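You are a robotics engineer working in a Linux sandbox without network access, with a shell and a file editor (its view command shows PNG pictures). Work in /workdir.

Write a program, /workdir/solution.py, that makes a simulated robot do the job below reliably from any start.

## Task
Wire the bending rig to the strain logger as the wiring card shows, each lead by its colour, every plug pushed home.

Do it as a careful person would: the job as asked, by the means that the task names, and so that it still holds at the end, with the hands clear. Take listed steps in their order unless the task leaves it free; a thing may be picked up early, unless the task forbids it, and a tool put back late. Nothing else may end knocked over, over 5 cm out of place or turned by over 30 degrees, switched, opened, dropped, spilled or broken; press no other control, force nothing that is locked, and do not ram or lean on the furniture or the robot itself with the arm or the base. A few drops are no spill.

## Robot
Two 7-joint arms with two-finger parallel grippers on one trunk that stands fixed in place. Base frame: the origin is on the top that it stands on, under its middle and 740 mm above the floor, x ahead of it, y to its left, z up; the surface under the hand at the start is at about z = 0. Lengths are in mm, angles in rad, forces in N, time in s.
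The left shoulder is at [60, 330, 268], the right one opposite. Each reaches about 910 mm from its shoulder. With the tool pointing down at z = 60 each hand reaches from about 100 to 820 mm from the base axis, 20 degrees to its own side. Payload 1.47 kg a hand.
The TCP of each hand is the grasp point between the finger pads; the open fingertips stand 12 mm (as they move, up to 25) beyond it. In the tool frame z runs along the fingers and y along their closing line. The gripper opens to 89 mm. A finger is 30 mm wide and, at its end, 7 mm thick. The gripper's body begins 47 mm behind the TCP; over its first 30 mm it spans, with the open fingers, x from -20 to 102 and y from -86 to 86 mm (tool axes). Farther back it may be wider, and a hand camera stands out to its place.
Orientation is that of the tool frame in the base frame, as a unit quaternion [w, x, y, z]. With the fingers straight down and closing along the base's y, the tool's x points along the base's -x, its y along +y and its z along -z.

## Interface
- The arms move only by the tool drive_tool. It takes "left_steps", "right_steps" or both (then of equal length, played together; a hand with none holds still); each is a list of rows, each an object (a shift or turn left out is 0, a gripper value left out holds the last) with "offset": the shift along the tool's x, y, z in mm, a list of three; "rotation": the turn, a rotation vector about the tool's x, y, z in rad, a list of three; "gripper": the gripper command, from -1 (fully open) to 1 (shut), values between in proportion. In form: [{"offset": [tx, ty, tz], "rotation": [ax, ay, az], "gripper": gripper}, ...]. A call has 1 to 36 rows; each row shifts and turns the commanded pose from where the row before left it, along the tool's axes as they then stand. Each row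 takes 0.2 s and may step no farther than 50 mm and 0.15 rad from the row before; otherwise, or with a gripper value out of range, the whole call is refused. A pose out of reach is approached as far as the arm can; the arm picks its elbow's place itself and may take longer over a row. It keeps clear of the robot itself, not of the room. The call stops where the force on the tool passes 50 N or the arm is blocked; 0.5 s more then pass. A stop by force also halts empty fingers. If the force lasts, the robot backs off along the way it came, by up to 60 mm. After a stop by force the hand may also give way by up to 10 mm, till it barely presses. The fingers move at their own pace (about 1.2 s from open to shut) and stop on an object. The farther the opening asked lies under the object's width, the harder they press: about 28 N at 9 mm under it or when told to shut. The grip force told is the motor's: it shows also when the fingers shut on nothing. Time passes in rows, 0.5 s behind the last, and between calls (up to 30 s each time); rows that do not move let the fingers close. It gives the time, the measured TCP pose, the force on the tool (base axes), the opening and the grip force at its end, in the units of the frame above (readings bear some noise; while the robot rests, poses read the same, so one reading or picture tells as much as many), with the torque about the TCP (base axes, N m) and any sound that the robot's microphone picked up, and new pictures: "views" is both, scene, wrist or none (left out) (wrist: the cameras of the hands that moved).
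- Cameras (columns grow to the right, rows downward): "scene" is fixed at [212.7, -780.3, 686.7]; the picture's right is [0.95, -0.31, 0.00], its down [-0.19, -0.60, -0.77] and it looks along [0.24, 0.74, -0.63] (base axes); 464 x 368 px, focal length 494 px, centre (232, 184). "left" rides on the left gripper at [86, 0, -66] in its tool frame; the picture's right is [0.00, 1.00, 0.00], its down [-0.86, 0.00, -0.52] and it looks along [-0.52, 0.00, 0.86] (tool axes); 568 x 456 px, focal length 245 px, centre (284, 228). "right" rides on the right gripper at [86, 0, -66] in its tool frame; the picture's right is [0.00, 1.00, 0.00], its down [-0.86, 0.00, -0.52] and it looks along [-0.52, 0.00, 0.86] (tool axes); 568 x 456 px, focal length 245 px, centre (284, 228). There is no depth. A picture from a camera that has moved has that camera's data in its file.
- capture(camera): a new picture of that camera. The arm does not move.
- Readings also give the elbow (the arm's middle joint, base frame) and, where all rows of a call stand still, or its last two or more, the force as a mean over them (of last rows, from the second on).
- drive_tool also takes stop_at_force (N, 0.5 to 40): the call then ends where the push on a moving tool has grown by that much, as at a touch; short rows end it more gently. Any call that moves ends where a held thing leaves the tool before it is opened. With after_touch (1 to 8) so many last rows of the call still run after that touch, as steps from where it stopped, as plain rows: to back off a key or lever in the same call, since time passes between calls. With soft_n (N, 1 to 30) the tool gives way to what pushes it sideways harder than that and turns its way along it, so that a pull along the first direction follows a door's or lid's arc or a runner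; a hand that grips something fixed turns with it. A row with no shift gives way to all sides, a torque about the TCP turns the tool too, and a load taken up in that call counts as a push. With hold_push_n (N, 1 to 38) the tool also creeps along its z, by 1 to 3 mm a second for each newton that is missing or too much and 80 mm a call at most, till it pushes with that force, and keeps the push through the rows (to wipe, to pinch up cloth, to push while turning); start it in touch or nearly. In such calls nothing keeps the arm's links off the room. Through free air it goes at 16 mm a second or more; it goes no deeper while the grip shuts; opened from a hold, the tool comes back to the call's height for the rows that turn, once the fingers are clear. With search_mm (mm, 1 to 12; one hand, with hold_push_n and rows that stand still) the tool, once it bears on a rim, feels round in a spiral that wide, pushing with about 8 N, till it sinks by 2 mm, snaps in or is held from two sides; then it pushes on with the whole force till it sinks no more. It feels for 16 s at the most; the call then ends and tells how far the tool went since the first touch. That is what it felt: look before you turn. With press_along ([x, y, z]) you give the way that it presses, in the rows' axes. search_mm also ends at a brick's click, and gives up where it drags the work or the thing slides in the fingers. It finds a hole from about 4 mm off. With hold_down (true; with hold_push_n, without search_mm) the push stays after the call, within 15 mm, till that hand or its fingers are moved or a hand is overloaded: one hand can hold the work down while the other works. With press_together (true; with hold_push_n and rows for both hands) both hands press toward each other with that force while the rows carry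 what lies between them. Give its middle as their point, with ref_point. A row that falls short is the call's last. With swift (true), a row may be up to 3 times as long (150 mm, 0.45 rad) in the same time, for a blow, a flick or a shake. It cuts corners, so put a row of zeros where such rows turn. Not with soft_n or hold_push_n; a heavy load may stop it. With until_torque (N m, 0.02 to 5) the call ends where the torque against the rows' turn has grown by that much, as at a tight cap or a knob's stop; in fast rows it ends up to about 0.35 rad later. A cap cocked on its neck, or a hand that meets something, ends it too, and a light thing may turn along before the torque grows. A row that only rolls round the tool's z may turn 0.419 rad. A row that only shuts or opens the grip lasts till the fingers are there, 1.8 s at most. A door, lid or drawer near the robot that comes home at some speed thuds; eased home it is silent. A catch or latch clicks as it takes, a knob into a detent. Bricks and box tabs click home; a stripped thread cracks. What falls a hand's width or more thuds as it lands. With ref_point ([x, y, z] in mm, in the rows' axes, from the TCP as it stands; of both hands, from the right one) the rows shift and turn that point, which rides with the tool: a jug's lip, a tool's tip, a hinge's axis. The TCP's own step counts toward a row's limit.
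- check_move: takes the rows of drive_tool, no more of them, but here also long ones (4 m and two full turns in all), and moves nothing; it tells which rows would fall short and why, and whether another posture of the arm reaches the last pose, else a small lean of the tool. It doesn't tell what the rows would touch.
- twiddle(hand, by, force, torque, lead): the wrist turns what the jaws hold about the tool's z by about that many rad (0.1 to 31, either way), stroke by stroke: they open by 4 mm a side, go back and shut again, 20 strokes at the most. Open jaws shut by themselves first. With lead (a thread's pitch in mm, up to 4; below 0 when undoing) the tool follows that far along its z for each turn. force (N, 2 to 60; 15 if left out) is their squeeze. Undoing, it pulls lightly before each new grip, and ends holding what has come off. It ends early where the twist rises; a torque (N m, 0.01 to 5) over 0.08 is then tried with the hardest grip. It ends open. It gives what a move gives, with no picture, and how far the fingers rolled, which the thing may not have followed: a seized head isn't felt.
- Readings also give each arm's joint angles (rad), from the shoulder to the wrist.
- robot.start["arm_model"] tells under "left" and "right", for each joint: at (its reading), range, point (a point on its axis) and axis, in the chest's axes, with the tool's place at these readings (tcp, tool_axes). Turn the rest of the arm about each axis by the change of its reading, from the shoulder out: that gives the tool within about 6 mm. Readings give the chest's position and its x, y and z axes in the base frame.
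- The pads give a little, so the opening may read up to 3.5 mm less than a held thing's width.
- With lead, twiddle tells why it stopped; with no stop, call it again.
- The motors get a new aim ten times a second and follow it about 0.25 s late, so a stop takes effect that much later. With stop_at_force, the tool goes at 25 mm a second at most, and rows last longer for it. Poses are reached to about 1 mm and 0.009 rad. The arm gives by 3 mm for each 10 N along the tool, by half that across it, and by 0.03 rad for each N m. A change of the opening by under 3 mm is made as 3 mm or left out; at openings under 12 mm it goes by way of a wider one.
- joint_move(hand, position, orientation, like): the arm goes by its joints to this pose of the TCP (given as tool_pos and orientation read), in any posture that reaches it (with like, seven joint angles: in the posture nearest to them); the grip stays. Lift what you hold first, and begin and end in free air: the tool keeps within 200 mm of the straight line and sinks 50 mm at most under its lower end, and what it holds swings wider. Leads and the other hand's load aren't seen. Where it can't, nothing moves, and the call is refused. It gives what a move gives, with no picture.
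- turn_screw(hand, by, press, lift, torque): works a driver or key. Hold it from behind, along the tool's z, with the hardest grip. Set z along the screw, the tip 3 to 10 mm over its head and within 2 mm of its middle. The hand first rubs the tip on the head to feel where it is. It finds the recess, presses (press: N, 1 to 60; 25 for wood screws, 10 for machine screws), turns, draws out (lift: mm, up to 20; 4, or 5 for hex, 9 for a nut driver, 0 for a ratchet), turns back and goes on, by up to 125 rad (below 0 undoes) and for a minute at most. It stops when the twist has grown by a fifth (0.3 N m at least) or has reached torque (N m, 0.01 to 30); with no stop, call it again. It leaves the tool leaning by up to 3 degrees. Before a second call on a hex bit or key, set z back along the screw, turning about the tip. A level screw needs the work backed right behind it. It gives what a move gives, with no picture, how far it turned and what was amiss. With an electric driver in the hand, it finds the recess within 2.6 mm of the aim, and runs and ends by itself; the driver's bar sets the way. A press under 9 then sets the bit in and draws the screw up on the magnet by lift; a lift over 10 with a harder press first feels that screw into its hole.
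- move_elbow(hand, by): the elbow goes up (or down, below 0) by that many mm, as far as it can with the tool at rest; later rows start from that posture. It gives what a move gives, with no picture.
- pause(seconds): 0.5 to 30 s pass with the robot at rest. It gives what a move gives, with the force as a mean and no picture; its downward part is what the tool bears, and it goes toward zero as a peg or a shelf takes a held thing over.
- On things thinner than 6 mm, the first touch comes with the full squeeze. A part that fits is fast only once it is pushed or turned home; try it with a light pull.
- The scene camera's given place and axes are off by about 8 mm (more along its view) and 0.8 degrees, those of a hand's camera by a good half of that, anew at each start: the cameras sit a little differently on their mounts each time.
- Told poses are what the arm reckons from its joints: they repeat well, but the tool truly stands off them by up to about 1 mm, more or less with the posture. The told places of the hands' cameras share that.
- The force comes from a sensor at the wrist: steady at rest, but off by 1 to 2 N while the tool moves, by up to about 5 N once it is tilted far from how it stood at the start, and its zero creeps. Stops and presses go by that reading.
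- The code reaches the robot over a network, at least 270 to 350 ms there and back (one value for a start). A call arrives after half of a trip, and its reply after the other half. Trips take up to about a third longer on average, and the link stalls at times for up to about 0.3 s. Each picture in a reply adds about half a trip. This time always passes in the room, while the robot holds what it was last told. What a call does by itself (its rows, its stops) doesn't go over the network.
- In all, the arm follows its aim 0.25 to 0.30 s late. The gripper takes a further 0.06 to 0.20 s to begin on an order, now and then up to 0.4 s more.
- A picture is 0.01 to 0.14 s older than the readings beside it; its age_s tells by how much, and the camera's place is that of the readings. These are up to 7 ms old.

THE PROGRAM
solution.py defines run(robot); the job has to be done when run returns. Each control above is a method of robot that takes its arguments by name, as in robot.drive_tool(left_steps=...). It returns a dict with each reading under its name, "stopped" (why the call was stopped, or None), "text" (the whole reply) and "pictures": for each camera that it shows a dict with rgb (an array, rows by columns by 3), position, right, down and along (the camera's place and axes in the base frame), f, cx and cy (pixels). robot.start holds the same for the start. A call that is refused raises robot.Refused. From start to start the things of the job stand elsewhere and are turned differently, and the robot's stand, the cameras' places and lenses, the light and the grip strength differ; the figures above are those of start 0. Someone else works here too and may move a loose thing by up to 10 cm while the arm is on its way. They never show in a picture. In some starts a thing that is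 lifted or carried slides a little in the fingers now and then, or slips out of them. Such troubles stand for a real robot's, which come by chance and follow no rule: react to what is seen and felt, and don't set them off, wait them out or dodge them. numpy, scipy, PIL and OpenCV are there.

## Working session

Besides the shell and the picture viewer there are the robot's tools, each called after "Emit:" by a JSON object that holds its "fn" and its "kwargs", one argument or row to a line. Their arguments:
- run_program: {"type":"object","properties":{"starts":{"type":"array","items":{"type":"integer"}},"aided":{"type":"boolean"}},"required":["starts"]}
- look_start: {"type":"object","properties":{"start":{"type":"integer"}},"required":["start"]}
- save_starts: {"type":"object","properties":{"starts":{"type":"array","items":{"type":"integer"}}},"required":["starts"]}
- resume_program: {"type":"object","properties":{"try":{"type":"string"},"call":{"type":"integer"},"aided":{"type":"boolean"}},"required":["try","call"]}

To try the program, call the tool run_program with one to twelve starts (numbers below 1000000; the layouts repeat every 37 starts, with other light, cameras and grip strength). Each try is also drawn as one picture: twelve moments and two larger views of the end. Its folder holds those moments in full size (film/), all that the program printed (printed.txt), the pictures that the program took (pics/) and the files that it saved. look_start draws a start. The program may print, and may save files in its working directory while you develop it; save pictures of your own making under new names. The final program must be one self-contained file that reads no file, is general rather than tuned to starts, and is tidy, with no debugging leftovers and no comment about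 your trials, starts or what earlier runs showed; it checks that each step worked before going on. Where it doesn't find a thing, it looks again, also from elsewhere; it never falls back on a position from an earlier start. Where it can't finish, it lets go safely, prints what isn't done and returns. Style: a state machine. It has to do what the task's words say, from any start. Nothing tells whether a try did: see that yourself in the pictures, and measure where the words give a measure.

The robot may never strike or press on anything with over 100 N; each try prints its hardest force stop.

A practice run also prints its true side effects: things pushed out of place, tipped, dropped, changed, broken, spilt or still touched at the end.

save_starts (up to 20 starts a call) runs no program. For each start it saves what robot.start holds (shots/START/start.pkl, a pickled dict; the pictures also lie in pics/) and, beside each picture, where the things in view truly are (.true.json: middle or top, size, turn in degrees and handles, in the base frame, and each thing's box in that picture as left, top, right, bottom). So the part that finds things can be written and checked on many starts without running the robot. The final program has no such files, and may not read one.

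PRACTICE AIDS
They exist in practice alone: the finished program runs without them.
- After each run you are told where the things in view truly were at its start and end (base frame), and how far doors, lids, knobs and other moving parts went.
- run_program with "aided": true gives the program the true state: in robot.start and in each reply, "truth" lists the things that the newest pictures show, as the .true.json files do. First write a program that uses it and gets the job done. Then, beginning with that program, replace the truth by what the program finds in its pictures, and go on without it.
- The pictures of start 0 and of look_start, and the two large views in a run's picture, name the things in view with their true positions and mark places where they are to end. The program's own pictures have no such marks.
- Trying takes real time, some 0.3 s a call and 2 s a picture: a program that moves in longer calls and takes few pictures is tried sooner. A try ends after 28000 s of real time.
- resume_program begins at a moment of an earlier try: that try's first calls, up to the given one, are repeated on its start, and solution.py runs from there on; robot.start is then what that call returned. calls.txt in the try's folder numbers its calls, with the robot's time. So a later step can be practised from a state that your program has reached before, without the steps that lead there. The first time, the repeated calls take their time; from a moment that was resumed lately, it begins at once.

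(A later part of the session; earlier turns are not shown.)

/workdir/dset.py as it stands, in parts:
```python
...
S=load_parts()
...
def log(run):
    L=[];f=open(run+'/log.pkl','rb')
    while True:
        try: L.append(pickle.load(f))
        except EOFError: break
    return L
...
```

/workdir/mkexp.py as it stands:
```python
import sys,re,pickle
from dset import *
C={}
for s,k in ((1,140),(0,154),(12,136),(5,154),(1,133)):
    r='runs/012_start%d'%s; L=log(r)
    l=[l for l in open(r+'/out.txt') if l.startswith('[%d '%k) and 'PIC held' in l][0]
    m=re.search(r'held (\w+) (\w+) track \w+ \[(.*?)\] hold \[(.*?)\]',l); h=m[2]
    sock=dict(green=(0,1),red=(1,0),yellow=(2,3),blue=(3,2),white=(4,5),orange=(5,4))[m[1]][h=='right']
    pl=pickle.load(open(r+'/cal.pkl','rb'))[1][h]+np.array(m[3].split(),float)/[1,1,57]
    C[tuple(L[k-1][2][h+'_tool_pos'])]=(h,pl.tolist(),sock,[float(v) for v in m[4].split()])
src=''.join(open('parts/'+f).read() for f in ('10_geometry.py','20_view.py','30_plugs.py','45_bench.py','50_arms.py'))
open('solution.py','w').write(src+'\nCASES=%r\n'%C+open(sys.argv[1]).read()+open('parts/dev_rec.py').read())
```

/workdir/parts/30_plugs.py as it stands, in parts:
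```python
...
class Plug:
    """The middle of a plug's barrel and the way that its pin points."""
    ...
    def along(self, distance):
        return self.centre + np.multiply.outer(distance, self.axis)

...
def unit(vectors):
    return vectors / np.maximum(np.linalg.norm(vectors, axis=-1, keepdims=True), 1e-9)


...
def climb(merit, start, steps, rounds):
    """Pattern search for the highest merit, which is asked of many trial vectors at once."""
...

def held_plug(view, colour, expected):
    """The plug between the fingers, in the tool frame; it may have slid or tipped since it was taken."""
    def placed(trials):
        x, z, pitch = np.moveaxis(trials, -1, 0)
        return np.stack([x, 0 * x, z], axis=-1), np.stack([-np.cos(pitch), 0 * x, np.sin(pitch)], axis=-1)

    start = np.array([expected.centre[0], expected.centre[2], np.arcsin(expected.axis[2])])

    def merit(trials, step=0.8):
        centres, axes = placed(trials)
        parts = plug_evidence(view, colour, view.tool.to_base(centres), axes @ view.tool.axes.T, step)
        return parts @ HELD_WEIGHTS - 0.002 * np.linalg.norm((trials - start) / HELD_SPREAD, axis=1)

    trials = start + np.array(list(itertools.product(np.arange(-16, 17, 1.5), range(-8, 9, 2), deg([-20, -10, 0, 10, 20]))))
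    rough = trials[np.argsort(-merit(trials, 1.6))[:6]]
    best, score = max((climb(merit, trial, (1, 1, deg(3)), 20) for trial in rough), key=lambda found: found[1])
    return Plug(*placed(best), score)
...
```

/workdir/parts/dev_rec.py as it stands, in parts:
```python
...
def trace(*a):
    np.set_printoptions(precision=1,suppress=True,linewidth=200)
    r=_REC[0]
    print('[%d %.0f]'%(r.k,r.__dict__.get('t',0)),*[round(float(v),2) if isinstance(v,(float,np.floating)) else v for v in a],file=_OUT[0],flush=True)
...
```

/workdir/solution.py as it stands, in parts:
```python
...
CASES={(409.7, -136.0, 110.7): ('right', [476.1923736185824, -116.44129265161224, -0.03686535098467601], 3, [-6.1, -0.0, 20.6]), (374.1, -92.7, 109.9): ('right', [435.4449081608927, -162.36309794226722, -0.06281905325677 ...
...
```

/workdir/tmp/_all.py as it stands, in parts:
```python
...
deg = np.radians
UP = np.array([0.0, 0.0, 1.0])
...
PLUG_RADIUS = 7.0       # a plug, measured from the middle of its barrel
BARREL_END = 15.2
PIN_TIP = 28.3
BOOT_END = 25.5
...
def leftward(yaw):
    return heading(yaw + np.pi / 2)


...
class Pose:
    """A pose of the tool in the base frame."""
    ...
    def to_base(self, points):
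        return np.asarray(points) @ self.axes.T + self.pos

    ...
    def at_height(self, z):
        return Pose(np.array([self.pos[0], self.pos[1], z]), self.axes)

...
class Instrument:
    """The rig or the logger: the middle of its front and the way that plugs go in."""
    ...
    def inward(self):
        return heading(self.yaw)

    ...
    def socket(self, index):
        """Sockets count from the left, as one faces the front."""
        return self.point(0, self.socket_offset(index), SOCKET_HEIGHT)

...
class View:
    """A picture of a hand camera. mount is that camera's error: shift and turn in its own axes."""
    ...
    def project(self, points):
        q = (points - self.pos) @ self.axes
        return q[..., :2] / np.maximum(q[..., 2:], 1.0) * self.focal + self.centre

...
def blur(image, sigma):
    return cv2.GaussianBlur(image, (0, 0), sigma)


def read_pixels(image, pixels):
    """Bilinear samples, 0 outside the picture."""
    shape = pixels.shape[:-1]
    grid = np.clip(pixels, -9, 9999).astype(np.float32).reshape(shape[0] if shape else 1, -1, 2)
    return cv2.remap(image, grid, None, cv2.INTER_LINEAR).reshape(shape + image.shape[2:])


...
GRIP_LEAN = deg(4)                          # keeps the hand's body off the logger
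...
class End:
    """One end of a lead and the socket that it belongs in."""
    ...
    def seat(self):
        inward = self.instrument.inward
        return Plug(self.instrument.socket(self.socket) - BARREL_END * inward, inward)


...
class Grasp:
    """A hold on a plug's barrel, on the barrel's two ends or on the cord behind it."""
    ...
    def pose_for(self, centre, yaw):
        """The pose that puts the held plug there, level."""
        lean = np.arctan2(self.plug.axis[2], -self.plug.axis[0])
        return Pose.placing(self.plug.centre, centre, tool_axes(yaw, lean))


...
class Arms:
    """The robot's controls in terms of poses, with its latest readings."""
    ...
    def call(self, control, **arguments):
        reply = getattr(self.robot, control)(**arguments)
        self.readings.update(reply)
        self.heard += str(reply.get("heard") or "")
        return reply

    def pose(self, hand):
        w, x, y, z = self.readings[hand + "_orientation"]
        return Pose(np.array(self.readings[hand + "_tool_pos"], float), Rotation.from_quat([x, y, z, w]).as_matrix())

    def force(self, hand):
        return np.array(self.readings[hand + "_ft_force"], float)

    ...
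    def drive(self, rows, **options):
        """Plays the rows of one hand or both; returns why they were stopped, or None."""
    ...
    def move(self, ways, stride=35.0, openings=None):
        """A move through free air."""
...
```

View /workdir/tmp/m.png

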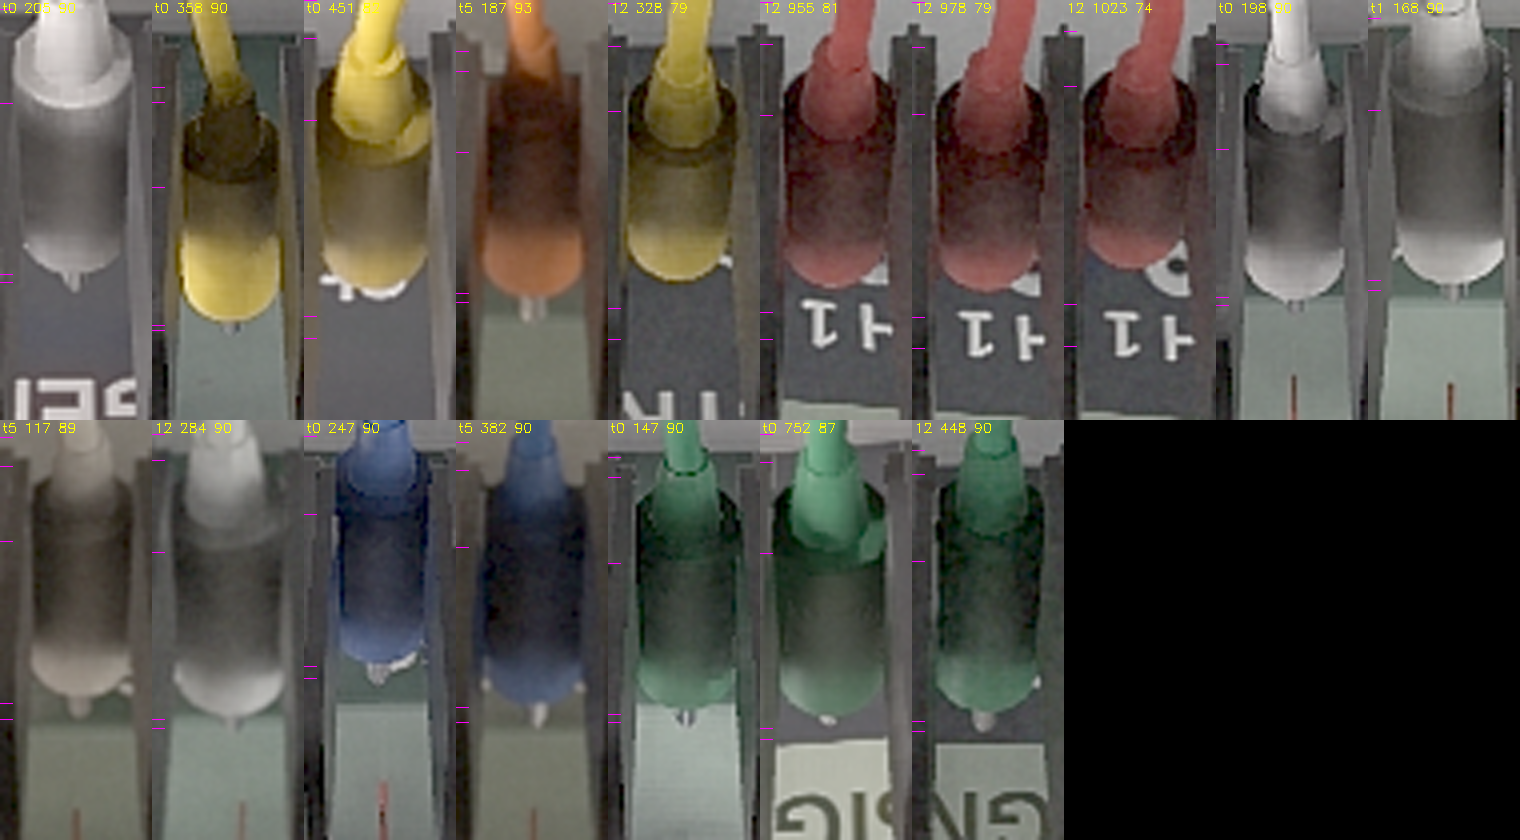

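```bash
cd /workdir && python3 - <<'E'
s=open('parts/30_plugs.py').read()
i=s.index('def held_plug')
s=s[:i]+'''def held_plug(view, expected):
    """The plug between the fingers, in the tool frame, from the two rims of its barrel."""
    logs = blur(np.log(view.rgb + 8), 0.6)
    arcs = ((BARREL_END, np.linspace(-70, 70, 16)), (-BARREL_END, np.linspace(-75, 75, 16)),
            (-BARREL_END, np.r_[np.linspace(95, 135, 8), np.linspace(-135, -95, 8)]))
    ends = np.array([end for end, _ in arcs])[:, None, None]
    angles = deg([angles for _, angles in arcs])[..., None]

    def placed(trials):
        x, y, z, pitch = np.moveaxis(trials, -1, 0)
        return np.stack([x, y, z], axis=-1), np.stack([-np.cos(pitch), 0 * x, np.sin(pitch)], axis=-1)

    def merit(trials, step=0.8):
        centres, axes = (each[:, None, None] for each in placed(trials))
        rim, onward = (view.project(view.tool.to_base(centres + ends * axes + PLUG_RADIUS * (
            np.sin(a) * [0, 1, 0] + np.cos(a) * np.cross(axes, [0, 1, 0])))) for a in (angles, angles + 0.01))
        normal = unit(onward - rim)[..., ::-1] * [step, -step]
        edge = np.linalg.norm(read_pixels(logs, rim + normal) - read_pixels(logs, rim - normal), axis=-1)
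        strain = np.log1p(((trials - start) / HELD_SPREAD) ** 2).sum(axis=1)
        return (edge / (edge + HELD_SAT)).mean(axis=2) @ HELD_WEIGHTS - HELD_PRIOR * strain

    start = np.r_[expected.centre, np.arcsin(expected.axis[2])]
    trials = start + list(itertools.product(np.arange(-15, 16, 1.5), [0], range(-7, 7), deg(range(-15, 26, 5))))
    rough = trials[np.argsort(-merit(trials, 1.5))[:8]]
    best, score = max((climb(merit, trial, (0.7, 0.4, 0.5, deg(2)), 25) for trial in rough), key=lambda fit: fit[1])
    return Plug(*placed(best), score)
HELD_WEIGHTS=np.array([.4,.3,.3])
HELD_SPREAD=np.array([1.5,1,1.5,deg(4)])
HELD_SAT=.3
HELD_PRIOR=.005
'''
open('parts/30_plugs.py','w').write(s)
E
cat > t_held3.py <<'E'
from dset import *
import time
def load(f='tmp/held.pkl'):
    C=[]
    for n,c,rgb,tp,ta,p,a,f,Tp,Ta,h,t,ti in pickle.load(open(f,'rb')):
        v=S.View(dict(rgb=rgb,position=tp,right=ta[:,0],down=ta[:,1],along=ta[:,2],f=f,cx=284,cy=228),S.Pose(Tp,Ta),14,np.zeros(6)); v.pos,v.axes=p,a
        C.append((n,c,v,h,t,ti))
    return C
def test(C,show=True):
    E=[]
    for n,c,v,hold,tr,tilt in C:
        p=S.held_plug(v,S.Plug(hold,np.array([-np.cos(.07),0,np.sin(.07)])))
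        a=v.tool.lean+np.radians(90-tilt); T=S.Plug(tr,np.array([-np.cos(a),0,np.sin(a)]))
        e=np.r_[(p.centre-tr),np.degrees(np.arcsin(p.axis[2])-a),(p.along(28)-T.along(28))[2],p.score*100]; E.append(e)
        if show and (abs(e[4])>2.5 or abs(e[3])>4 or abs(e[0])>2.5 or abs(tilt-90)>6 or abs(tr-hold).max()>3): print(n,c,tilt,tr-hold,e)
    print(len(E),'\n',np.percentile(E,[0,10,50,90,100],axis=0))
if __name__=='__main__':
    t=time.time(); test(load()); print(time.time()-t)
E
python3 t_held3.py
```

```text
t0 147 green 90 [-0.2 -0.1  0. ] [-3.5  0.5  3.3 -1.2  2.7 60.3]
t0 154 green 90 [ 0.8  0.3 -0.3] [-2.9 -1.1  2.4 -0.1  2.4 62. ]
t0 205 white 90 [ 5.1 -0.4 -0.5] [-2.4  0.   1.7 -0.5  1.5 71.3]
t0 247 blue 90 [1.7 0.1 0.2] [-4.2  0.   3.8 -1.7  3.  58.7]
t0 358 yellow 90 [-10.6  -0.1   0.5] [-4.4  0.4  3.7 -1.   3.3 69. ]
t0 365 yellow 90 [-0.3  0.1 -0.1] [-3.  -0.8  2.7 -1.3  2.1 64.2]
t0 388 green 89 [ 0.7  0.3 -0.4] [-3.6 -1.1  2.9 -0.9  2.5 62.9]
t0 409 green 86 [0.7 0.4 0. ] [-4.3 -1.1  3.  -1.8  2.2 62.4]
t0 451 yellow 82 [ 1.2  0.3 -1.5] [ -9.1  -1.3   7.9 -10.8   2.6  68.1]
t0 624 green 85 [ 1.2 -0.  -0.7] [-4.7 -0.8  3.  -1.   2.6 62.5]
t0 691 green 87 [ 1.   0.6 -0.5] [-3.5 -1.3  1.9  0.3  2.1 62.9]
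t0 752 green 87 [ 0.  -0.5 -0.7] [ -7.9  -0.5   5.  -21.1  -5.3  58.9]
t0 808 red 90 [-0.4  0.1  0.3] [-4.4  0.1  3.3 -1.5  2.6 61. ]
t0 820 red 90 [-0.5 -0.  -0.3] [-4.6 -0.8  3.7 -2.   2.8 63.8]
t0 837 red 88 [ 1.1  0.2 -1.1] [-5.8  0.2  4.7 -2.1  3.6 60.5]
t0 859 red 88 [-0.3 -0.2 -0.7] [-3.8  0.5  3.4 -1.6  2.6 62.2]
t0 881 red 87 [ 0.1  0.4 -0.3] [-4.8  0.2  3.9 -2.7  2.6 62. ]
t1 133 yellow 88 [ 0.9 -0.2 -0.6] [-3.   0.8  2.6 -0.8  2.2 65.4]
t1 140 yellow 90 [-0.1 -0.8  0.7] [-4.5  0.9  3.7 -1.9  2.8 59.7]
t1 220 green 90 [ 0.3 -0.6  0.4] [-3.1  1.2  1.9 -0.9  1.5 57.9]
t1 245 yellow 89 [ 0.2 -0.6  0. ] [-4.7  0.5  3.7 -2.5  2.5 60.1]
t1 273 blue 90 [ 0.1 -0.5  0.7] [-3.4  1.1  2.4 -1.2  1.9 58.7]
t1 281 blue 90 [-0.2  0.1  0.5] [-5.  -0.   4.1 -3.8  2.3 58. ]
t1 300 yellow 88 [ 0.7 -0.2 -0.9] [-5.7  0.6  4.7 -2.6  3.4 59.7]
t1 353 yellow 88 [ 0.9 -0.7  0.6] [  3.1   0.5   0.3 -14.9  -7.   49.5]
t1 375 yellow 87 [ 0.  -0.3 -0.2] [-3.8  0.5  2.8 -2.3  1.7 60.7]
t1 454 red 90 [ 0.  -0.8  0.9] [ -8.8   0.9   6.  -17.   -2.3  58.9]
t5 167 orange 90 [0.  0.5 0.2] [-3.5 -0.2  3.4 -1.5  2.7 65.3]
t5 187 orange 93 [-4.5  0.3  4.7] [ 0.1 -0.   0.5 -1.3 -0.2 56. ]
t5 333 green 90 [ 0.  -0.  -0.3] [ -2.4   0.5   1.9 -25.3 -10.2  62.5]
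t5 382 blue 90 [ 0.3 -0.5  0.4] [-2.7  0.9  3.  -1.8  2.1 55.7]
t5 390 blue 90 [-0.2 -0.1  0.3] [ -8.8   0.7  10.1 -15.4   2.6  62.6]
t5 413 yellow 90 [ 0.4 -0.4  0.1] [-3.7  0.7  3.9 -2.3  2.8 63.3]
t5 421 yellow 90 [ 0.1  0.2 -0.1] [ -7.4  -0.2   8.6 -11.6   3.   66.3]
12 284 white 90 [0.1 0.7 0.3] [-4.5 -0.8  4.1 -1.6  3.3 59.9]
12 296 white 90 [ 0.8 -0.2  0.1] [ 0.4  0.1  0.7 -5.4 -2.  64.1]
12 319 yellow 90 [-0.5  0.4  0.5] [-4.2 -0.7  3.8 -1.7  3.  60.8]
12 328 yellow 79 [-0.7  0.  -2.1] [-3.7 -0.5  3.1 -0.7  2.7 73.7]
12 441 green 90 [0.8 0.6 0. ] [-3.6 -0.9  3.  -0.5  2.7 55. ]
12 846 red 90 [-0.2  0.6 -0.3] [-4.2 -0.9  4.3 -0.7  4.  58.2]
12 917 red 90 [ 0.7 -0.3  0.5] [-5.7  0.4  4.9 -3.6  3.2 65.2]
12 955 red 81 [ 1.2 -0.2 -2.1] [-9.6  0.3  9.5 -9.6  4.8 64.4]
12 978 red 79 [ 1.9  0.  -2.1] [-11.    0.   10.1  -9.1   5.8  67.3]
12 1023 red 74 [ 2.1 -0.4 -2.9] [-3.7  0.1  2.3 -0.6  2.1 67.3]
61 
 [[-11.   -1.3  -0.4 -25.3 -10.2  49.5]
 [ -7.4  -0.9   0.8 -10.8  -0.2  56.9]
 [ -3.5   0.1   2.9  -1.3   2.3  62.4]
 [ -0.3   0.9   5.    0.3   3.3  67.3]
 [  3.1   1.2  10.1   3.6   5.8  73.7]]
11.03727674484253
```

```bash
cd /workdir && cat > t_held4.py <<'E'
from t_held3 import *
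C=load()
# per-picture fit of each arc: along-axis position and radius, at the true pose
def arcfit(v,T,a0,r0,angs):
    logs=S.blur(np.log(v.rgb+8),.6); angs=np.radians(angs)[None,:,None]
    def merit(tr):
        a,r,y=[x[:,None,None] for x in tr.T]
        rim,on=[v.project(v.tool.to_base(T.centre*[1,0,1]+y*np.array([0,1,0])+a*T.axis+r*(np.sin(t)*[0,1,0]+np.cos(t)*np.cross(T.axis,[0,1,0])))) for t in (angs,angs+.01)]
        n=S.unit(on-rim)[...,::-1]*[.8,-.8]; e=np.linalg.norm(S.read_pixels(logs,rim+n)-S.read_pixels(logs,rim-n),axis=-1)
        return (e/(e+.3)).mean(1)
    return S.climb(merit,[a0,r0,0],[.8,.3,.4],25)
R=[]
for n,c,v,hold,tr,tilt in C:
    a=v.tool.lean+np.radians(90-tilt); T=S.Plug(tr,np.array([-np.cos(a),0,np.sin(a)]))
    R.append(np.concatenate([np.r_[arcfit(v,T,*k)] for k in ((15.2,7,np.linspace(-70,70,16)),(-15.2,7,np.linspace(-75,75,16)),(-15.2,7,np.r_[np.linspace(95,135,8),np.linspace(-135,-95,8)]),(-15.2,4.5,np.linspace(-80,80,16)),(-25.5,3.3,np.linspace(-90,90,16)))]))
np.set_printoptions(precision=2)
print(np.cross([-1,0,0],[0,1,0])); print(np.percentile(R,[15,50,85],axis=0).T.reshape(5,-1))
E
python3 t_held4.py
```

```text
[ 0  0 -1]
[[ 13.77  14.88  16.1    6.61   7.17   7.46  -0.6    0.06   0.62   0.59   0.67   0.74]
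 [-15.67 -14.85 -14.     6.63   6.81   7.03  -0.63   0.24   0.52   0.49   0.52   0.6 ]
 [-16.1  -15.38 -14.58   6.02   6.32   6.48  -0.67   0.06   0.4    0.67   0.79   0.84]
 [-16.7  -15.85 -14.93   3.53   4.43   4.72  -0.78  -0.1    0.46   0.48   0.58   0.7 ]
 [-26.11 -25.45 -24.69   2.7    2.98   3.18  -0.56  -0.07   0.33   0.47   0.56   0.65]]
```

```bash
cd /workdir && python3 - <<'E'
s=open('parts/30_plugs.py').read()
i=s.index('def held_plug')
s=s[:i]+'''def held_plug(view, expected):
    """The plug between the fingers, in the tool frame, from the rims of its barrel and boot."""
    logs = blur(np.log(view.rgb + HELD_DARK), 0.6)
    top, flanks = np.linspace(-75, 75, 16), np.r_[np.linspace(95, 135, 8), np.linspace(-135, -95, 8)]
    stations = np.array([BARREL_END, -BARREL_END, -BARREL_END, -BARREL_END, -BOOT_END])[:, None, None]
    radii = np.array(HELD_RADII)[:, None, None]
    angles = deg([top, top, flanks, top, top])[..., None]

    def placed(trials):
        x, y, z, pitch = np.moveaxis(trials, -1, 0)
        return np.stack([x, y, z], axis=-1), np.stack([-np.cos(pitch), 0 * x, np.sin(pitch)], axis=-1)

    def merit(trials, step=0.8):
        centres, axes = (each[:, None, None] for each in placed(trials))
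        rim, onward = (view.project(view.tool.to_base(centres + stations * axes + radii * (
            np.sin(a) * [0, 1, 0] + np.cos(a) * np.cross(axes, [0, 1, 0])))) for a in (angles, angles + 0.01))
        normal = unit(onward - rim)[..., ::-1] * [step, -step]
        edge = np.linalg.norm(read_pixels(logs, rim + normal) - read_pixels(logs, rim - normal), axis=-1)
        strain = np.log1p(((trials - start) / HELD_SPREAD) ** 2).sum(axis=1)
        return (edge / (edge + HELD_SAT)).mean(axis=2) @ HELD_WEIGHTS - HELD_PRIOR * strain

    start = np.r_[expected.centre, np.arcsin(expected.axis[2])]
    trials = start + list(itertools.product(np.arange(-15, 16, 1.5), [0], range(-6, 6), deg(range(-15, 25, 3))))
    rough = trials[np.argsort(-merit(trials, 1.2))[:8]]
    best, score = max((climb(merit, trial, (0.7, 0.4, 0.5, deg(2)), 25) for trial in rough), key=lambda fit: fit[1])
    return Plug(*placed(best), score)
HELD_WEIGHTS=np.array([.3,.2,.25,.12,.13])
HELD_SPREAD=np.array([1.5,1,1.5,deg(4)])
HELD_SAT=.3
HELD_PRIOR=.012
HELD_DARK=8
HELD_RADII=[7,6.9,6.35,4.6,3]
'''
open('parts/30_plugs.py','w').write(s)
E
python3 - <<'E'
from t_held3 import *
C=load(); test(C)
for k,v in (('HELD_PRIOR',.02),('HELD_DARK',20),('HELD_SAT',.15)):
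    o=getattr(S,k); setattr(S,k,v); print(k,v); test(C,False); setattr(S,k,o)
E
```

```text
t0 205 white 90 [ 5.1 -0.4 -0.5] [-0.5 -0.   0.2  0.3  0.4 60.1]
t0 358 yellow 90 [-10.6  -0.1   0.5] [ 0.7  0.4 -0.1  0.5  0.1 62.6]
t0 451 yellow 82 [ 1.2  0.3 -1.5] [-1.4 -1.1  0.7 -1.5 -0.1 64.6]
t5 187 orange 93 [-4.5  0.3  4.7] [ 4.7  0.  -3.9  2.2 -2.9 54.8]
12 328 yellow 79 [-0.7  0.  -2.1] [ 0.2 -0.7 -0.2  0.8  0.2 69.3]
12 955 red 81 [ 1.2 -0.2 -2.1] [-1.2  0.2  1.4 -1.6  0.6 61.8]
12 978 red 79 [ 1.9  0.  -2.1] [-2.  -0.3  1.3 -0.9  0.9 62.7]
12 1023 red 74 [ 2.1 -0.4 -2.9] [-1.8  0.2  0.7 -0.9  0.3 60.3]
61 
 [[-2.  -1.3 -3.9 -2.4 -2.9 51. ]
 [-1.2 -0.8 -0.5 -1.2 -0.7 54.8]
 [ 0.   0.1  0.2 -0.1  0.2 60.3]
 [ 0.6  0.9  0.9  0.8  0.8 64.7]
 [ 4.7  1.2  1.4  2.2  1.2 69.3]]
HELD_PRIOR 0.02
61 
 [[-2.1 -1.3 -4.1 -6.9 -2.7 50.9]
 [-1.2 -0.8 -0.3 -1.3 -0.7 54.6]
 [-0.   0.1  0.3 -0.   0.2 59.4]
 [ 0.7  0.9  0.9  0.6  0.8 64.6]
 [ 4.7  1.2  2.   2.9  1.2 66.4]]
HELD_DARK 20
61 
 [[-2.  -1.3 -3.8 -2.  -2.7 42.8]
 [-1.2 -0.8 -0.4 -1.2 -0.6 46.9]
 [ 0.   0.1  0.2 -0.   0.2 52.6]
 [ 0.5  0.9  0.9  0.7  0.8 58.4]
 [ 4.6  1.2  1.4  2.3  1.2 61.2]]
HELD_SAT 0.15
61 
 [[-2.2 -1.3 -3.8 -2.8 -2.8 65.2]
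 [-1.2 -0.8 -0.3 -1.3 -0.6 68.5]
 [-0.1  0.1  0.3 -0.1  0.3 73.2]
 [ 0.6  0.9  0.9  0.8  0.8 77.6]
 [ 4.5  1.2  1.5  2.   1.3 79.9]]
```

```bash
cd /workdir && python3 - <<'E'
s=open('parts/30_plugs.py').read()
s=s[:s.index('HELD_WEIGHTS=')]
s=s.replace('HELD_DARK','15').replace('np.array(HELD_RADII)','np.array([7, 6.9, 6.35, 4.6, 3])').replace('HELD_SPREAD','[1.5, 1, 1.5, deg(4)]').replace('HELD_SAT','0.3').replace('HELD_WEIGHTS','[0.3, 0.2, 0.25, 0.12, 0.13]').replace('HELD_PRIOR','0.012')
open('parts/30_plugs.py','w').write(s)
E
cat > parts/dev_ins.py <<'E'
def run(robot):
    arms=Arms(robot); arms.call('pause',seconds=.5)
    h,pl,sock,hold=CASES[min(CASES,key=lambda p:np.linalg.norm(arms.pose(CASES[p][0]).pos-p))]
    I=Instrument('logger',np.array(pl)); end=End('',I,sock,h); seat=end.seat()
    g=Grasp(end,'barrel',h,None,26,0,Plug(np.array(hold),np.array([-np.cos(GRIP_LEAN),0,np.sin(GRIP_LEAN)])))
    A=np.column_stack([I.inward,leftward(I.yaw),UP])
    def at(d): return g.pose_for(seat.along(BARREL_END-PIN_TIP+d),seat.yaw)
    def tip(): return (arms.pose(h).to_base(g.plug.along(PIN_TIP))-I.socket(sock))@A
    def rot(): return Rotation.from_matrix(arms.pose(h).axes@at(0).axes.T).as_rotvec()@A*57.3
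    arms.move({h:[at(-14).at_height(100),at(-8)]},12); arms.call('pause',seconds=.5)
    f0=arms.force(h); t0=np.array(arms.readings[h+'_wrist_torque']); cmd=np.zeros(3)
    st=arms.drive({h:[{}]*3},hold_push_n=10,search_mm=6,press_along=(I.inward@arms.pose(h).axes).tolist())
    trace('search',tip(),arms.force(h)-f0,[v for k,v in arms.readings.items() if 'first touch' in k],[k for k in arms.readings if 'touch' in k or 'mean' in k],arms.heard)
    def step(v,tag=''):
        cmd[:]+=v
        st=arms.drive({h:[{'offset':((A@v)@arms.pose(h).axes/2).tolist()}]*2+[{}]})
        f=(arms.force(h)-f0); t=np.array(arms.readings[h+'_wrist_torque'])-t0
        t=t*1000-np.cross(arms.pose(h).axes@g.plug.along(PIN_TIP-5),f)
        trace(tag,'cmd',cmd,'tip',tip(),'rot',rot(),'F',f@A,'T',(t@A).round(),arms.heard)
        return f@A
    f=np.zeros(3)
    for k in range(30):
        f=step(np.array([3.,*np.clip(f[1:]*.2,-1,1)+[0,.8]]))
        if f[0]<-38 or tip()[0]>18: break
    r=robot.capture(camera=h)
    trace([ (t['name'],t['centre'],t.get('yaw')) for t in r['truth'] if 'lead' not in t['name'] and ('plug' not in t['name'] or t['centre'][2]>30)], arms.pose(h).to_base(g.plug.centre))
E
python3 mkexp.py parts/dev_ins.py; cut -c1-150 runs/012_start5/out.txt | grep -v 'seen\|PIC survey\|STATE\|push\|held\|heard\|gap\|PIC close' | sed 's/np.float64//g' | head -120
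```

```text
[26 33] cal left 7 29 0.13 [-0.6  5.8 -7.7 -0.1 -0.1 -0.1] [448.1 150.4   0.3]
[48 60] cal right 7 26 0.08 [-3.7 10.6 -5.9  0.1 -0.1  0. ] [ 452.1 -156.    -1. ]
[50 64] PIC card 0.04
[52 67] PIC card 0.05
[52 67] wiring [('g', 0), ('g', 1), ('r', 1), ('r', 0), ('y', 2), ('y', 3), ('b', 3), ('b', 2), ('w', 4), ('w', 5), ('o', 5), ('o', 4)] None
[63 82] shift options white right [('ends', 'right', (1.36)), ('cord', 'right', (2.78))]
[67 96] down white right ends cost 1.36 touched True off [1.1 0.6 0.6] [-0.3 -0.2  0.8] z 7.0
[69 100] shift by [-36.4 -21.    0. ] from [ 409.6 -351.8   35.2]
[80 120] choose yellow left None 49.74
[82 120] shift options yellow left [('ends', 'left', (1.0)), ('cord', 'left', (2.14))]
[86 134] down yellow left ends cost 1.0 touched True off [ 0.9 -0.2  0.6] [-0.5 -0.9  1.4] z 7.0
[88 138] shift by [-133.3   35.7    0. ] from [399.2 134.1  35.9]
[103 166] choose white left ('left', 23, (0.4)) 92.65
[104 166] choose white right ('right', 26, (0.0)) 89.96
[108 179] down white left barrel cost 0.3 touched True off [ 1.4 -0.4  2.5] [-0.5  0.4  1.3] z 7.0
[113 189] down white right barrel cost 0.0 touched True off [ 0.1 -0.1 -0.6] [-0.3 -0.2  0.4] z 7.0
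[140 248] choose orange left ('left', 26, (0.0)) 104.03
[141 248] choose orange right ('right', 26, (0.0)) 186.68
[145 260] down orange left barrel cost 0.0 touched True off [ 0.3 -0.  -0.4] [-0.1 -0.2  0.7] z 7.0
[150 270] down orange right barrel cost 0.0 touched True off [ 0.1 -0.  -0.5] [-0.4 -1.2  0.4] z 7.0
[178 372] choose orange left ('left', 20, (1.07)) 98.0
[183 388] down orange left barrel cost 0.97 touched True off [ 1.5  0.  -1.6] [0.3 0.  1.8] z 12.0
[193 443] LOST left orange 0.0
[198 449] choose orange left None 8.06
[199 449] shift options orange left [('cord', 'left', (2.3))]
[203 463] down orange left cord cost 2.3 touched True off [ 1.3 -0.4  3.7] [ 0.4 -0.5  2. ] z 7.0
[208 469] choose orange left None 7.5
[209 469] shift options orange left [('cord', 'left', (2.3))]
[213 482] down orange left cord cost 2.3 touched True off [0.2 0.3 4.1] [-0.4 -0.5  1.5] z 7.0
[218 488] choose orange left None 7.6
[219 488] shift options orange left [('cord', 'left', (2.3))]
[223 502] down orange left cord cost 2.3 touched True off [ 1.1 -0.9  2.9] [-0.2  0.2  1.3] z 7.0
[228 508] choose orange left None 7.78
[229 508] shift options orange left [('cord', 'left', (2.3))]
[233 522] down orange left cord cost 2.3 touched True off [ 0.8 -0.8  2.1] [-0.1 -0.1  1.7] z 7.0
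[235 525] shift by [-95.3 -55.    0. ] from [321.4  57.1  28.1]
[243 538] choose orange left None 8.56
[244 538] shift options orange left [('cord', 'left', (2.3))]
[248 551] down orange left cord cost 2.3 touched True off [ 0.6 -0.2  3.8] [-0.1  0.   1. ] z 7.0
[254 557] shift options orange left [('cord', 'left', (2.3))]
[258 571] down orange left cord cost 2.3 touched True off [ 0.5 -0.5  3.7] [-0.1  0.   1.2] z 7.0
[264 577] shift options orange left [('cord', 'left', (2.3))]
[268 590] down orange left cord cost 2.3 touched True off [ 0.8 -0.3  3.4] [-0.7 -0.1  1.3] z 7.0
[274 596] shift options orange left [('cord', 'left', (2.3))]
[278 610] down orange left cord cost 2.3 touched True off [ 1.2 -0.8  3.7] [-0.4  0.2  1. ] z 7.0
[284 616] choose green left ('left', 23, (8.88)) 135.75
[286 616] shift options green left [('ends', 'left', (4.5)), ('cord', 'left', (6.39))]
[290 633] down green left ends cost 4.45 touched True off [1.  0.1 0.3] [-0.6 -0.3  0.9] z 7.0
[292 636] shift by [ 0. 54.  0.] from [324.2 246.6  33.6]
[301 653] choose green left ('left', 26, (1.56)) 134.73
[302 653] choose green right ('right', 23, (6.38)) 139.68
[304 653] shift options green right [('ends', 'right', (6.37)), ('cord', 'right', (15.63))]
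[308 670] down green right ends cost 5.44 touched True off [ 1.4 -0.2  0.9] [ 0.8 -0.5  1.5] z 7.0
[310 673] shift by [-42.   0.   0.] from [ 317.9 -223.6   35.5]
[319 689] choose green left ('left', 26, (2.25)) 132.74
[320 689] choose green right ('right', 26, (0.0)) 179.5
[324 703] down green left barrel cost 0.1 touched True off [ 0.7  0.3 -0.3] [-0.6 -0.2  0.3] z 7.0
[329 713] down green right barrel cost 0.0 touched True off [ 0.3 -0.  -0.6] [ 0.  -0.3  0.6] z 7.0
[350 754] choose blue left ('left', 26, (0.0)) 150.93
[351 754] choose blue right ('right', 23, (3.72)) 150.88
[353 754] shift options blue right [('ends', 'right', (3.89)), ('cord', 'right', (7.01))]
[357 772] down blue right ends cost 2.73 touched True off [0.7 0.2 0.2] [0.1 0.1 1.7] z 7.0
[359 775] shift by [-33.   57.2   0. ] from [ 304.9 -285.9   35.6]
[368 792] choose blue left ('left', 23, (0.74)) 149.22
[369 792] choose blue right ('right', 26, (0.0)) 188.42
[373 805] down blue left barrel cost 0.1 touched True off [ 0.1  0.4 -0.5] [ 0.1 -0.3  0.9] z 7.0
[378 815] down blue right barrel cost 0.0 touched True off [ 0.2 -0.1 -0.5] [0.6 0.2 1.2] z 7.0
[399 855] choose yellow left ('left', 26, (0.0)) 184.05
[400 855] choose yellow right ('right', 26, (0.54)) 174.89
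[404 869] down yellow left barrel cost 0.0 touched True off [ 0.  -0.2 -0.5] [ 0.1  0.  -0.3] z 7.0
[409 879] down yellow right barrel cost 0.1 touched True off [-0.2  0.1 -0.4] [0.7 0.3 0.9] z 7.0
[417 902] STOP stopped in row 3 (left hand): the force on the tool passed its limit at 50 N (the readings are from after the stop); the commanded
[430 922] choose red left ('left', 26, (0.0)) 228.9
[430 922] choose red right None 267.15
[432 922] shift options red right [('cord', 'right', (2.26)), ('ends', 'right', (2.86))]
[435 936] down red right cord cost 2.26 touched True off [ 0.5 -0.1 -0.1] [ 0.5 -0.5  0.1] z 7.0
[437 939] shift by [129.9  75.    0. ] from [ 185.2 -200.3   26.2]
[446 957] choose red left ('left', 26, (0.0)) 227.26
[447 957] choose red right ('right', 26, (0.0)) 170.5
[451 972] down red left barrel cost 0.0 touched True off [ 1.3 -0.3 -0.4] [-0.2 -0.1  0. ] z 7.0
[456 982] down red right barrel cost 0.0 touched True off [-0.5 -0.9 -0.4] [ 0.6 -0.1  0.3] z 7.0
[476 1025] PIC inspect left True [('green', True, 1.25, 0.69), ('red', True, -0.25, 0.81), ('yellow', True, 1.75, 0.75)]
[478 1028] PIC inspect left True [('blue', True, -0.75, 0.75), ('white', True, 0.0, 0.71), ('orange', False, 5.0, 0.8)]
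[480 1031] PIC inspect right True [('yellow', True, 1.0, 0.77), ('white', True, -0.5, 0.74), ('orange', True, 2.25, 0.8)]
[483 1037] PIC inspect right True [('green', True, 0.75, 0.7), ('red', True, -1.25, 0.77), ('blue', True, 0.0, 0.72)]
[484 1040] END real 2076 cpu 36
```

Emit:
{"fn": "resume_program", "kwargs": {
  "try": "012_start5",
  "call": 154,
  "aided": true
}}

```text
start 5: the program ran to its end; ended at 306 s after 16 calls; force stops 0; side effects: bl rig is still touched; bl orange a is still touched; bl orange b is still touched; picture: runs/014_start5/film.png
truly, at the start (base frame, mm): green lead middle [334.0, -13.0, 4.0]; green plug middle [336.0, 252.0, 7.0], turned -170.0 degrees; green plug middle [333.0, -278.0, 7.0], turned 2.0 degrees; red lead middle [200.0, -48.0, 3.0]; red plug middle [182.0, -312.0, 7.0], turned -5.0 degrees; yellow lead middle [329.0, -119.0, 3.0]; yellow plug middle [400.0, 136.0, 7.0], turned 164.0 degrees; yellow plug middle [260.0, -375.0, 7.0], turned -14.0 degrees; blue lead middle [297.0, -20.0, 4.0]; blue plug middle [296.0, 245.0, 7.0], turned 0.0 degrees; blue plug middle [296.0, -285.0, 7.0], turned -178.0 degrees; white lead middle [382.0, -90.0, 4.0]; white plug middle [352.0, 173.0, 7.0], turned -175.0 degrees; white plug middle [414.0, -354.0, 7.0], turned 6.0 degrees; orange lead middle [315.0, 85.0, 3.0]; orange plug middle [356.0, 347.0, 7.0], turned -7.0 degrees
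truly, at the end (base frame, mm): green lead middle [306.0, -14.0, 6.0]; green plug middle [312.0, -278.0, 7.0], turned -173.0 degrees; red lead middle [200.0, -48.0, 3.0]; red plug middle [182.0, -312.0, 7.0], turned -5.0 degrees; yellow lead middle [296.0, -73.0, 6.0]; yellow plug middle [271.0, -332.0, 7.0], turned 165.0 degrees; blue lead middle [293.0, -25.0, 5.0]; blue plug middle [299.0, -289.0, 7.0], turned -173.0 degrees; white lead middle [331.0, -90.0, 16.0]; white plug middle [436.0, 84.0, 40.0], turned 90.0 degrees; white plug middle [437.0, -266.0, 40.0], turned 89.0 degrees; orange lead middle [303.0, -65.0, 31.0]; orange plug middle [437.0, 41.0, 41.0], turned -112.0 degrees; orange plug middle [394.0, -220.0, 90.0], turned 97.0 degrees; bending rig middle [499.0, 151.0, 90.0], turned -89.0 degrees; strain logger middle [512.0, -157.0, 55.0], turned -91.0 degrees
```

Emit:
{"fn": "resume_program", "kwargs": {
  "try": "012_start12",
  "call": 136,
  "aided": true
}}

```text
start 12: the program ran to its end; ended at 262 s after 21 calls; force stops 4, the hardest at 50 N; side effects: bl blue a is still touched; bl blue b is still touched; picture: runs/015_start12/film.png
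truly, at the start (base frame, mm): green lead middle [298.0, -137.0, 3.0]; green plug middle [334.0, 125.0, 7.0], turned -8.0 degrees; green plug middle [261.0, -399.0, 7.0], turned -8.0 degrees; red lead middle [219.0, -83.0, 4.0]; red plug middle [216.0, 172.0, 7.0], turned 161.0 degrees; red plug middle [221.0, -342.0, 7.0], turned -10.0 degrees; yellow lead middle [431.0, -46.0, 3.0]; yellow plug middle [451.0, 219.0, 7.0], turned 176.0 degrees; yellow plug middle [413.0, -310.0, 7.0], turned -5.0 degrees; blue lead middle [375.0, -201.0, 4.0]; blue plug middle [423.0, 41.0, 7.0], turned 19.0 degrees; blue plug middle [307.0, -446.0, 7.0], turned -178.0 degrees; white lead middle [367.0, -83.0, 3.0]; white plug middle [386.0, 171.0, 7.0], turned 163.0 degrees; white plug middle [372.0, -335.0, 7.0], turned -23.0 degrees; orange lead middle [222.0, -30.0, 3.0]
truly, at the end (base frame, mm): green lead middle [296.0, -137.0, 3.0]; green plug middle [334.0, 125.0, 7.0], turned -8.0 degrees; green plug middle [259.0, -399.0, 7.0], turned -3.0 degrees; red lead middle [216.0, -78.0, 4.0]; red plug middle [214.0, 181.0, 7.0], turned -16.0 degrees; red plug middle [220.0, -339.0, 7.0], turned 166.0 degrees; yellow lead middle [412.0, 0.0, 7.0]; yellow plug middle [374.0, 244.0, 9.0], turned -8.0 degrees; yellow plug middle [344.0, -243.0, 7.0], turned 173.0 degrees; blue lead middle [321.0, -36.0, 31.0]; blue plug middle [476.0, 88.0, 40.0], turned 33.0 degrees; blue plug middle [404.0, -179.0, 89.0], turned -47.0 degrees; white lead middle [356.0, -77.0, 3.0]; white plug middle [386.0, 178.0, 7.0], turned 158.0 degrees; white plug middle [345.0, -331.0, 7.0], turned -22.0 degrees; orange lead middle [222.0, -30.0, 3.0]
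```

```bash
cd /workdir && cut -c1-330 runs/014_start5/out.txt runs/015_start12/out.txt | cut -c1-250
```

```text
[4 289] search [ 9.  -0.1 -0.3] [-1.  -0.5  0. ] [[5.6, 0.3, 1.8]] ['left_mean force', 'right_mean force', 'the left tool went since the first touch'] 
[5 290]  cmd [3.  0.  0.8] tip [ 9.  -0.1 -0.3] rot [ 0.4  3.4 -0.6] F [-5.2  0.3  0.9] T [143.   3.  31.] 
[6 292]  cmd [6.  0.1 1.8] tip [ 9.1 -0.  -0.4] rot [ 0.5  3.7 -0.8] F [-9.3 -0.6  1.4] T [186.  26.  42.] 
[7 293]  cmd [ 9.  -0.1  2.9] tip [ 9.2 -0.1 -0.4] rot [ 0.6  3.9 -0.9] F [-14.4   0.2   1.6] T [ 157. -152.   48.] 
[8 295]  cmd [12. -0.  4.] tip [ 9.2  0.2 -0.6] rot [ 0.8  4.1 -0.9] F [-17.8   1.    1.8] T [ 149. -173.   63.] 
[9 296]  cmd [15.   0.2  5.1] tip [ 9.4  0.1 -0.9] rot [ 1.1  4.6 -1. ] F [-23.    2.3   2.2] T [ 109. -223.   53.] 
[10 298]  cmd [18.   0.6  6.4] tip [ 9.3 -0.1 -1.3] rot [ 1.1  5.1 -1.1] F [-26.4   1.5   2.6] T [ 98. -46.  99.] 
[11 299]  cmd [21.   0.9  7.7] tip [11.6  0.3 -1.8] rot [ 1.1  5.5 -1.3] F [-26.2  -0.2  -1.4] T [ 66. -44.  42.] 
[12 301]  cmd [24.   0.9  8.2] tip [12.8  0.1 -1.9] rot [ 1.1  5.7 -1.3] F [-29.3  -0.   -0.9] T [114. -45.  70.] 
[13 302]  cmd [27.   0.9  8.8] tip [17.  -0.2 -1.9] rot [ 1.   5.4 -1.2] F [-25.3  -1.9  -5.7] T [ 134. -310.  182.] 
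[14 304] heard snap
[14 304]  cmd [30.   0.5  8.6] tip [17.8 -0.3 -2.2] rot [ 1.1  5.6 -1.2] F [-29.1  -0.5  -3.2] T [  95. -186.  173.] snap
[15 306]  cmd [33.   0.4  8.8] tip [20.  -0.2 -2.4] rot [ 1.2  5.7 -1.2] F [-31.2   0.4  -2.5] T [  54. -245.  175.] snap
[16 306] [('white plug', [436.0, 84.0, 40.0], 90.0), ('white plug', [437.0, -266.0, 40.0], 89.0), ('orange plug', [437.0, 41.0, 41.0], -112.0), ('orange plug', [394.0, -220.0, 90.0], 97.0), ('bending rig', [499.0, 151.0, 90.0], -89.0)] [440.5  40.7  
[16 306] END real 66 cpu 1
[4 240] search [ 9.7  0.3 -0.8] [-1.4 -0.4  0.1] [[6.1, 1.6, 1.4]] ['left_mean force', 'right_mean force', 'the left tool went since the first touch'] 
[5 242]  cmd [3.  0.  0.8] tip [ 9.8  0.2 -0.7] rot [ 0.5  3.3 -2.2] F [-6.4  1.1  0.9] T [  -8. -192.   13.] 
[6 243]  cmd [6.  0.2 1.8] tip [ 9.7  0.2 -0.9] rot [ 0.4  3.5 -2.2] F [-10.6  -0.1   0.9] T [   7. -303.  105.] 
[7 244]  cmd [9.  0.2 2.8] tip [ 9.7  0.1 -1.1] rot [ 0.6  3.9 -2.3] F [-15.9   1.4   2.1] T [   2. -296.   75.] 
[8 246]  cmd [12.   0.5  4. ] tip [ 9.7  0.1 -1.4] rot [ 0.8  4.3 -2.4] F [-19.    1.7   2.3] T [  11. -273.  108.] 
[9 247]  cmd [15.   0.8  5.2] tip [12.6 -0.1 -1.8] rot [ 0.7  2.8 -2.3] F [-10.8  -3.6 -10.6] T [   5. -445.  194.] 
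[10 248] heard snap
[10 248] STOP stopped in row 2 (left hand): the force on the tool passed its limit at 50 N (the readings are from after the stop); the commanded
[10 248]  cmd [18.   0.1  5. ] tip [15.2 -0.4 -0.8] rot [ 0.6  2.  -1.9] F [-2.7  0.3 -0.3] T [ -58. -643.  163.] snap
[11 250]  cmd [21.   0.1  5.8] tip [15.2 -0.4 -0.9] rot [ 0.8  1.7 -1.9] F [-3.4 -0.7  0.6] T [  -0. -110.  114.] snap
[12 251]  cmd [24.  -0.   6.7] tip [15.5 -0.5 -1.4] rot [ 0.9  1.7 -2. ] F [-5.3 -2.1 -4.9] T [ -71. -276.  121.] snap
[13 252] STOP stopped in row 2 (left hand): the force on the tool passed its limit at 50 N (the readings are from after the stop); the commanded
[13 252]  cmd [27.  -0.4  6.5] tip [16.  -0.4 -0.9] rot [ 0.9  1.7 -1.6] F [-3.2 -0.2  0.6] T [-17. -56.  27.] snap
[14 254]  cmd [30.  -0.5  7.4] tip [16.  -0.4 -1.1] rot [ 1.1  1.8 -1.6] F [-9.4  0.9  1. ] T [-146.    7.   47.] snap
[15 255]  cmd [33.  -0.3  8.4] tip [16.  -0.4 -1.4] rot [ 1.2  1.7 -1.7] F [-15.4   2.    3.9] T [-18. -36.  64.] snap
[16 257]  cmd [36.   0.1 10. ] tip [16.8 -0.4 -1.5] rot [ 1.1  1.4 -1.7] F [ -4.3  -4.7 -12. ] T [ -85. -254.  201.] snap
[17 258] STOP stopped in row 1 (left hand): the force on the tool passed its limit at 50 N (the readings are from after the stop); the commanded
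[17 258]  cmd [39.  -0.8  9.8] tip [17.5 -0.5 -0.7] rot [ 1.   1.2 -1.6] F [-2.8 -0.4 -0.7] T [-22. -78.  74.] snap
[18 259]  cmd [42.  -0.9 10.5] tip [17.5 -0.5 -0.8] rot [ 1.1  1.1 -1.5] F [-3.1 -0.5 -2.9] T [ -31. -143.   96.] snap
[19 260]  cmd [45.  -1.  10.7] tip [17.8 -0.6 -1.1] rot [ 1.2  1.  -1.5] F [-17.1   3.1   6.9] T [23. 67. 77.] snap
[20 262] STOP stopped in row 3 (left hand): the force on the tool passed its limit at 50 N (the readings are from after the stop); the commanded
[20 262]  cmd [48.  -0.4 12.5] tip [18.8 -0.7 -1.1] rot [ 1.1  0.9 -1.5] F [-4.6  0.4  0.4] T [-16. -49.  38.] snap
[21 262] [('blue plug', [476.0, 88.0, 40.0], 33.0), ('blue plug', [404.0, -179.0, 90.0], -47.0)] [478.1  88.2  39.3]
[21 262] END real 77 cpu 1
```

```bash
cd /workdir && cat > parts/dev_ins2.py <<'E'
def run(robot):
    arms=Arms(robot); arms.call('pause',seconds=.5)
    h,pl,sock,hold=CASES[min(CASES,key=lambda p:np.linalg.norm(arms.pose(CASES[p][0]).pos-p))]
    I=Instrument('logger',np.array(pl)); end=End('',I,sock,h); seat=end.seat()
    g=Grasp(end,'barrel',h,None,26,0,Plug(np.array(hold),np.array([-np.cos(GRIP_LEAN),0,np.sin(GRIP_LEAN)])))
    A=np.column_stack([I.inward,leftward(I.yaw),UP])
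    def at(d): return g.pose_for(seat.along(BARREL_END-PIN_TIP+d),seat.yaw)
    def tip(): return (arms.pose(h).to_base(g.plug.along(PIN_TIP))-I.socket(sock))@A
    def rot(): return Rotation.from_matrix(arms.pose(h).axes@at(0).axes.T).as_rotvec()@A*57.3
    arms.move({h:[at(-14).at_height(100),at(-5)]},12); arms.call('pause',seconds=.5)
    f0=arms.force(h)
    for F in (10,14,18,22,26,30):
        st=arms.drive({h:[{}]*3},hold_push_n=F,search_mm=6 if F==10 else 1,press_along=(I.inward@arms.pose(h).axes).tolist(),ref_point=g.plug.along(PIN_TIP).tolist())
        trace('search',F,tip(),'rot',rot(),arms.force(h)-f0,[v for k,v in arms.readings.items() if 'first touch' in k],arms.heard,st[28:70])
        if arms.heard: break
    r=robot.capture(camera=h)
    trace([ (t['name'],t['centre'],t.get('yaw')) for t in r['truth'] if 'lead' not in t['name'] and ('plug' not in t['name'] or 50>t['centre'][2]>30)], arms.pose(h).to_base(g.plug.centre))
E
python3 mkexp.py parts/dev_ins2.py
```

```text
(no output)
```

Emit:
{"fn": "resume_program", "kwargs": {
  "try": "012_start5",
  "call": 154,
  "aided": true
}}

```text
start 5: the program ran to its end; ended at 310 s after 5 calls; force stops 0; side effects: bl orange a is still touched; bl orange b is still touched; picture: runs/016_start5/film.png
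truly, at the start (base frame, mm): green lead middle [334.0, -13.0, 4.0]; green plug middle [336.0, 252.0, 7.0], turned -170.0 degrees; green plug middle [333.0, -278.0, 7.0], turned 2.0 degrees; red lead middle [200.0, -48.0, 3.0]; red plug middle [182.0, -312.0, 7.0], turned -5.0 degrees; yellow lead middle [329.0, -119.0, 3.0]; yellow plug middle [400.0, 136.0, 7.0], turned 164.0 degrees; yellow plug middle [260.0, -375.0, 7.0], turned -14.0 degrees; blue lead middle [297.0, -20.0, 4.0]; blue plug middle [296.0, 245.0, 7.0], turned 0.0 degrees; blue plug middle [296.0, -285.0, 7.0], turned -178.0 degrees; white lead middle [382.0, -90.0, 4.0]; white plug middle [352.0, 173.0, 7.0], turned -175.0 degrees; white plug middle [414.0, -354.0, 7.0], turned 6.0 degrees; orange lead middle [315.0, 85.0, 3.0]; orange plug middle [356.0, 347.0, 7.0], turned -7.0 degrees
truly, at the end (base frame, mm): green lead middle [305.0, -13.0, 6.0]; green plug middle [312.0, -278.0, 7.0], turned -173.0 degrees; red lead middle [200.0, -48.0, 3.0]; red plug middle [182.0, -312.0, 7.0], turned -5.0 degrees; yellow lead middle [296.0, -73.0, 6.0]; yellow plug middle [263.0, 187.0, 7.0], turned 7.0 degrees; yellow plug middle [271.0, -332.0, 7.0], turned 165.0 degrees; blue lead middle [292.0, -24.0, 5.0]; blue plug middle [299.0, -289.0, 7.0], turned -173.0 degrees; white lead middle [331.0, -89.0, 16.0]; white plug middle [436.0, 84.0, 40.0], turned 90.0 degrees; white plug middle [437.0, -266.0, 40.0], turned 89.0 degrees; orange lead middle [301.0, -65.0, 31.0]; orange plug middle [432.0, 40.0, 40.0], turned -105.0 degrees; orange plug middle [394.0, -220.0, 90.0], turned 97.0 degrees; bending rig middle [499.0, 151.0, 90.0], turned -90.0 degrees
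CRASH p(),'rot',rot(),arms.force(h)-f0,[v for k,v in arms.readings.items() if 'first touch' in k],arms.heard,st[28:70])
                                                                                                                              ~~^^^^^^^
TypeError: 'NoneType' object is not subscriptable
```

```bash
cd /workdir && cut -c1-300 runs/016_start5/out.txt
```

```text
[4 293] search 10 [ 9.4  0.1 -0.3] rot [0.3 0.2 0.3] [-1.2  0.7  0. ] [[4.9, -0.1, 0.0]]  : it sank and bears again, or is held from
[5 310] CRASH Traceback (most recent call last):
  File "solution.py", line 1014, in run
    try: _run(_REC[0])
         ~~~~^^^^^^^^^
  File "solution.py", line 971, in run
    trace('search',F,tip(),'rot',rot(),arms.force(h)-f0,[v for k,v in arms.readings.items() if 'first touch' in k],arms.heard,st[28:70])
                                                                                                                              ~~^^^^^^^
TypeError: 'NoneType' object is not subscriptable

[5 310] END real 95 cpu 0
```

```bash
cd /workdir; sed -i 's/\.tolist())$/.tolist(),ref_point=g.plug.along(PIN_TIP).tolist())/; s/if f\[0\]<-38 or/if arms.heard or f[0]<-38 or/' parts/dev_ins.py && grep -n ref_point parts/dev_ins.py | cut -c1-80; python3 mkexp.py parts/dev_ins.py
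```

```text
12:    st=arms.drive({h:[{}]*3},hold_push_n=10,search_mm=6,press_along=(I.inward
```

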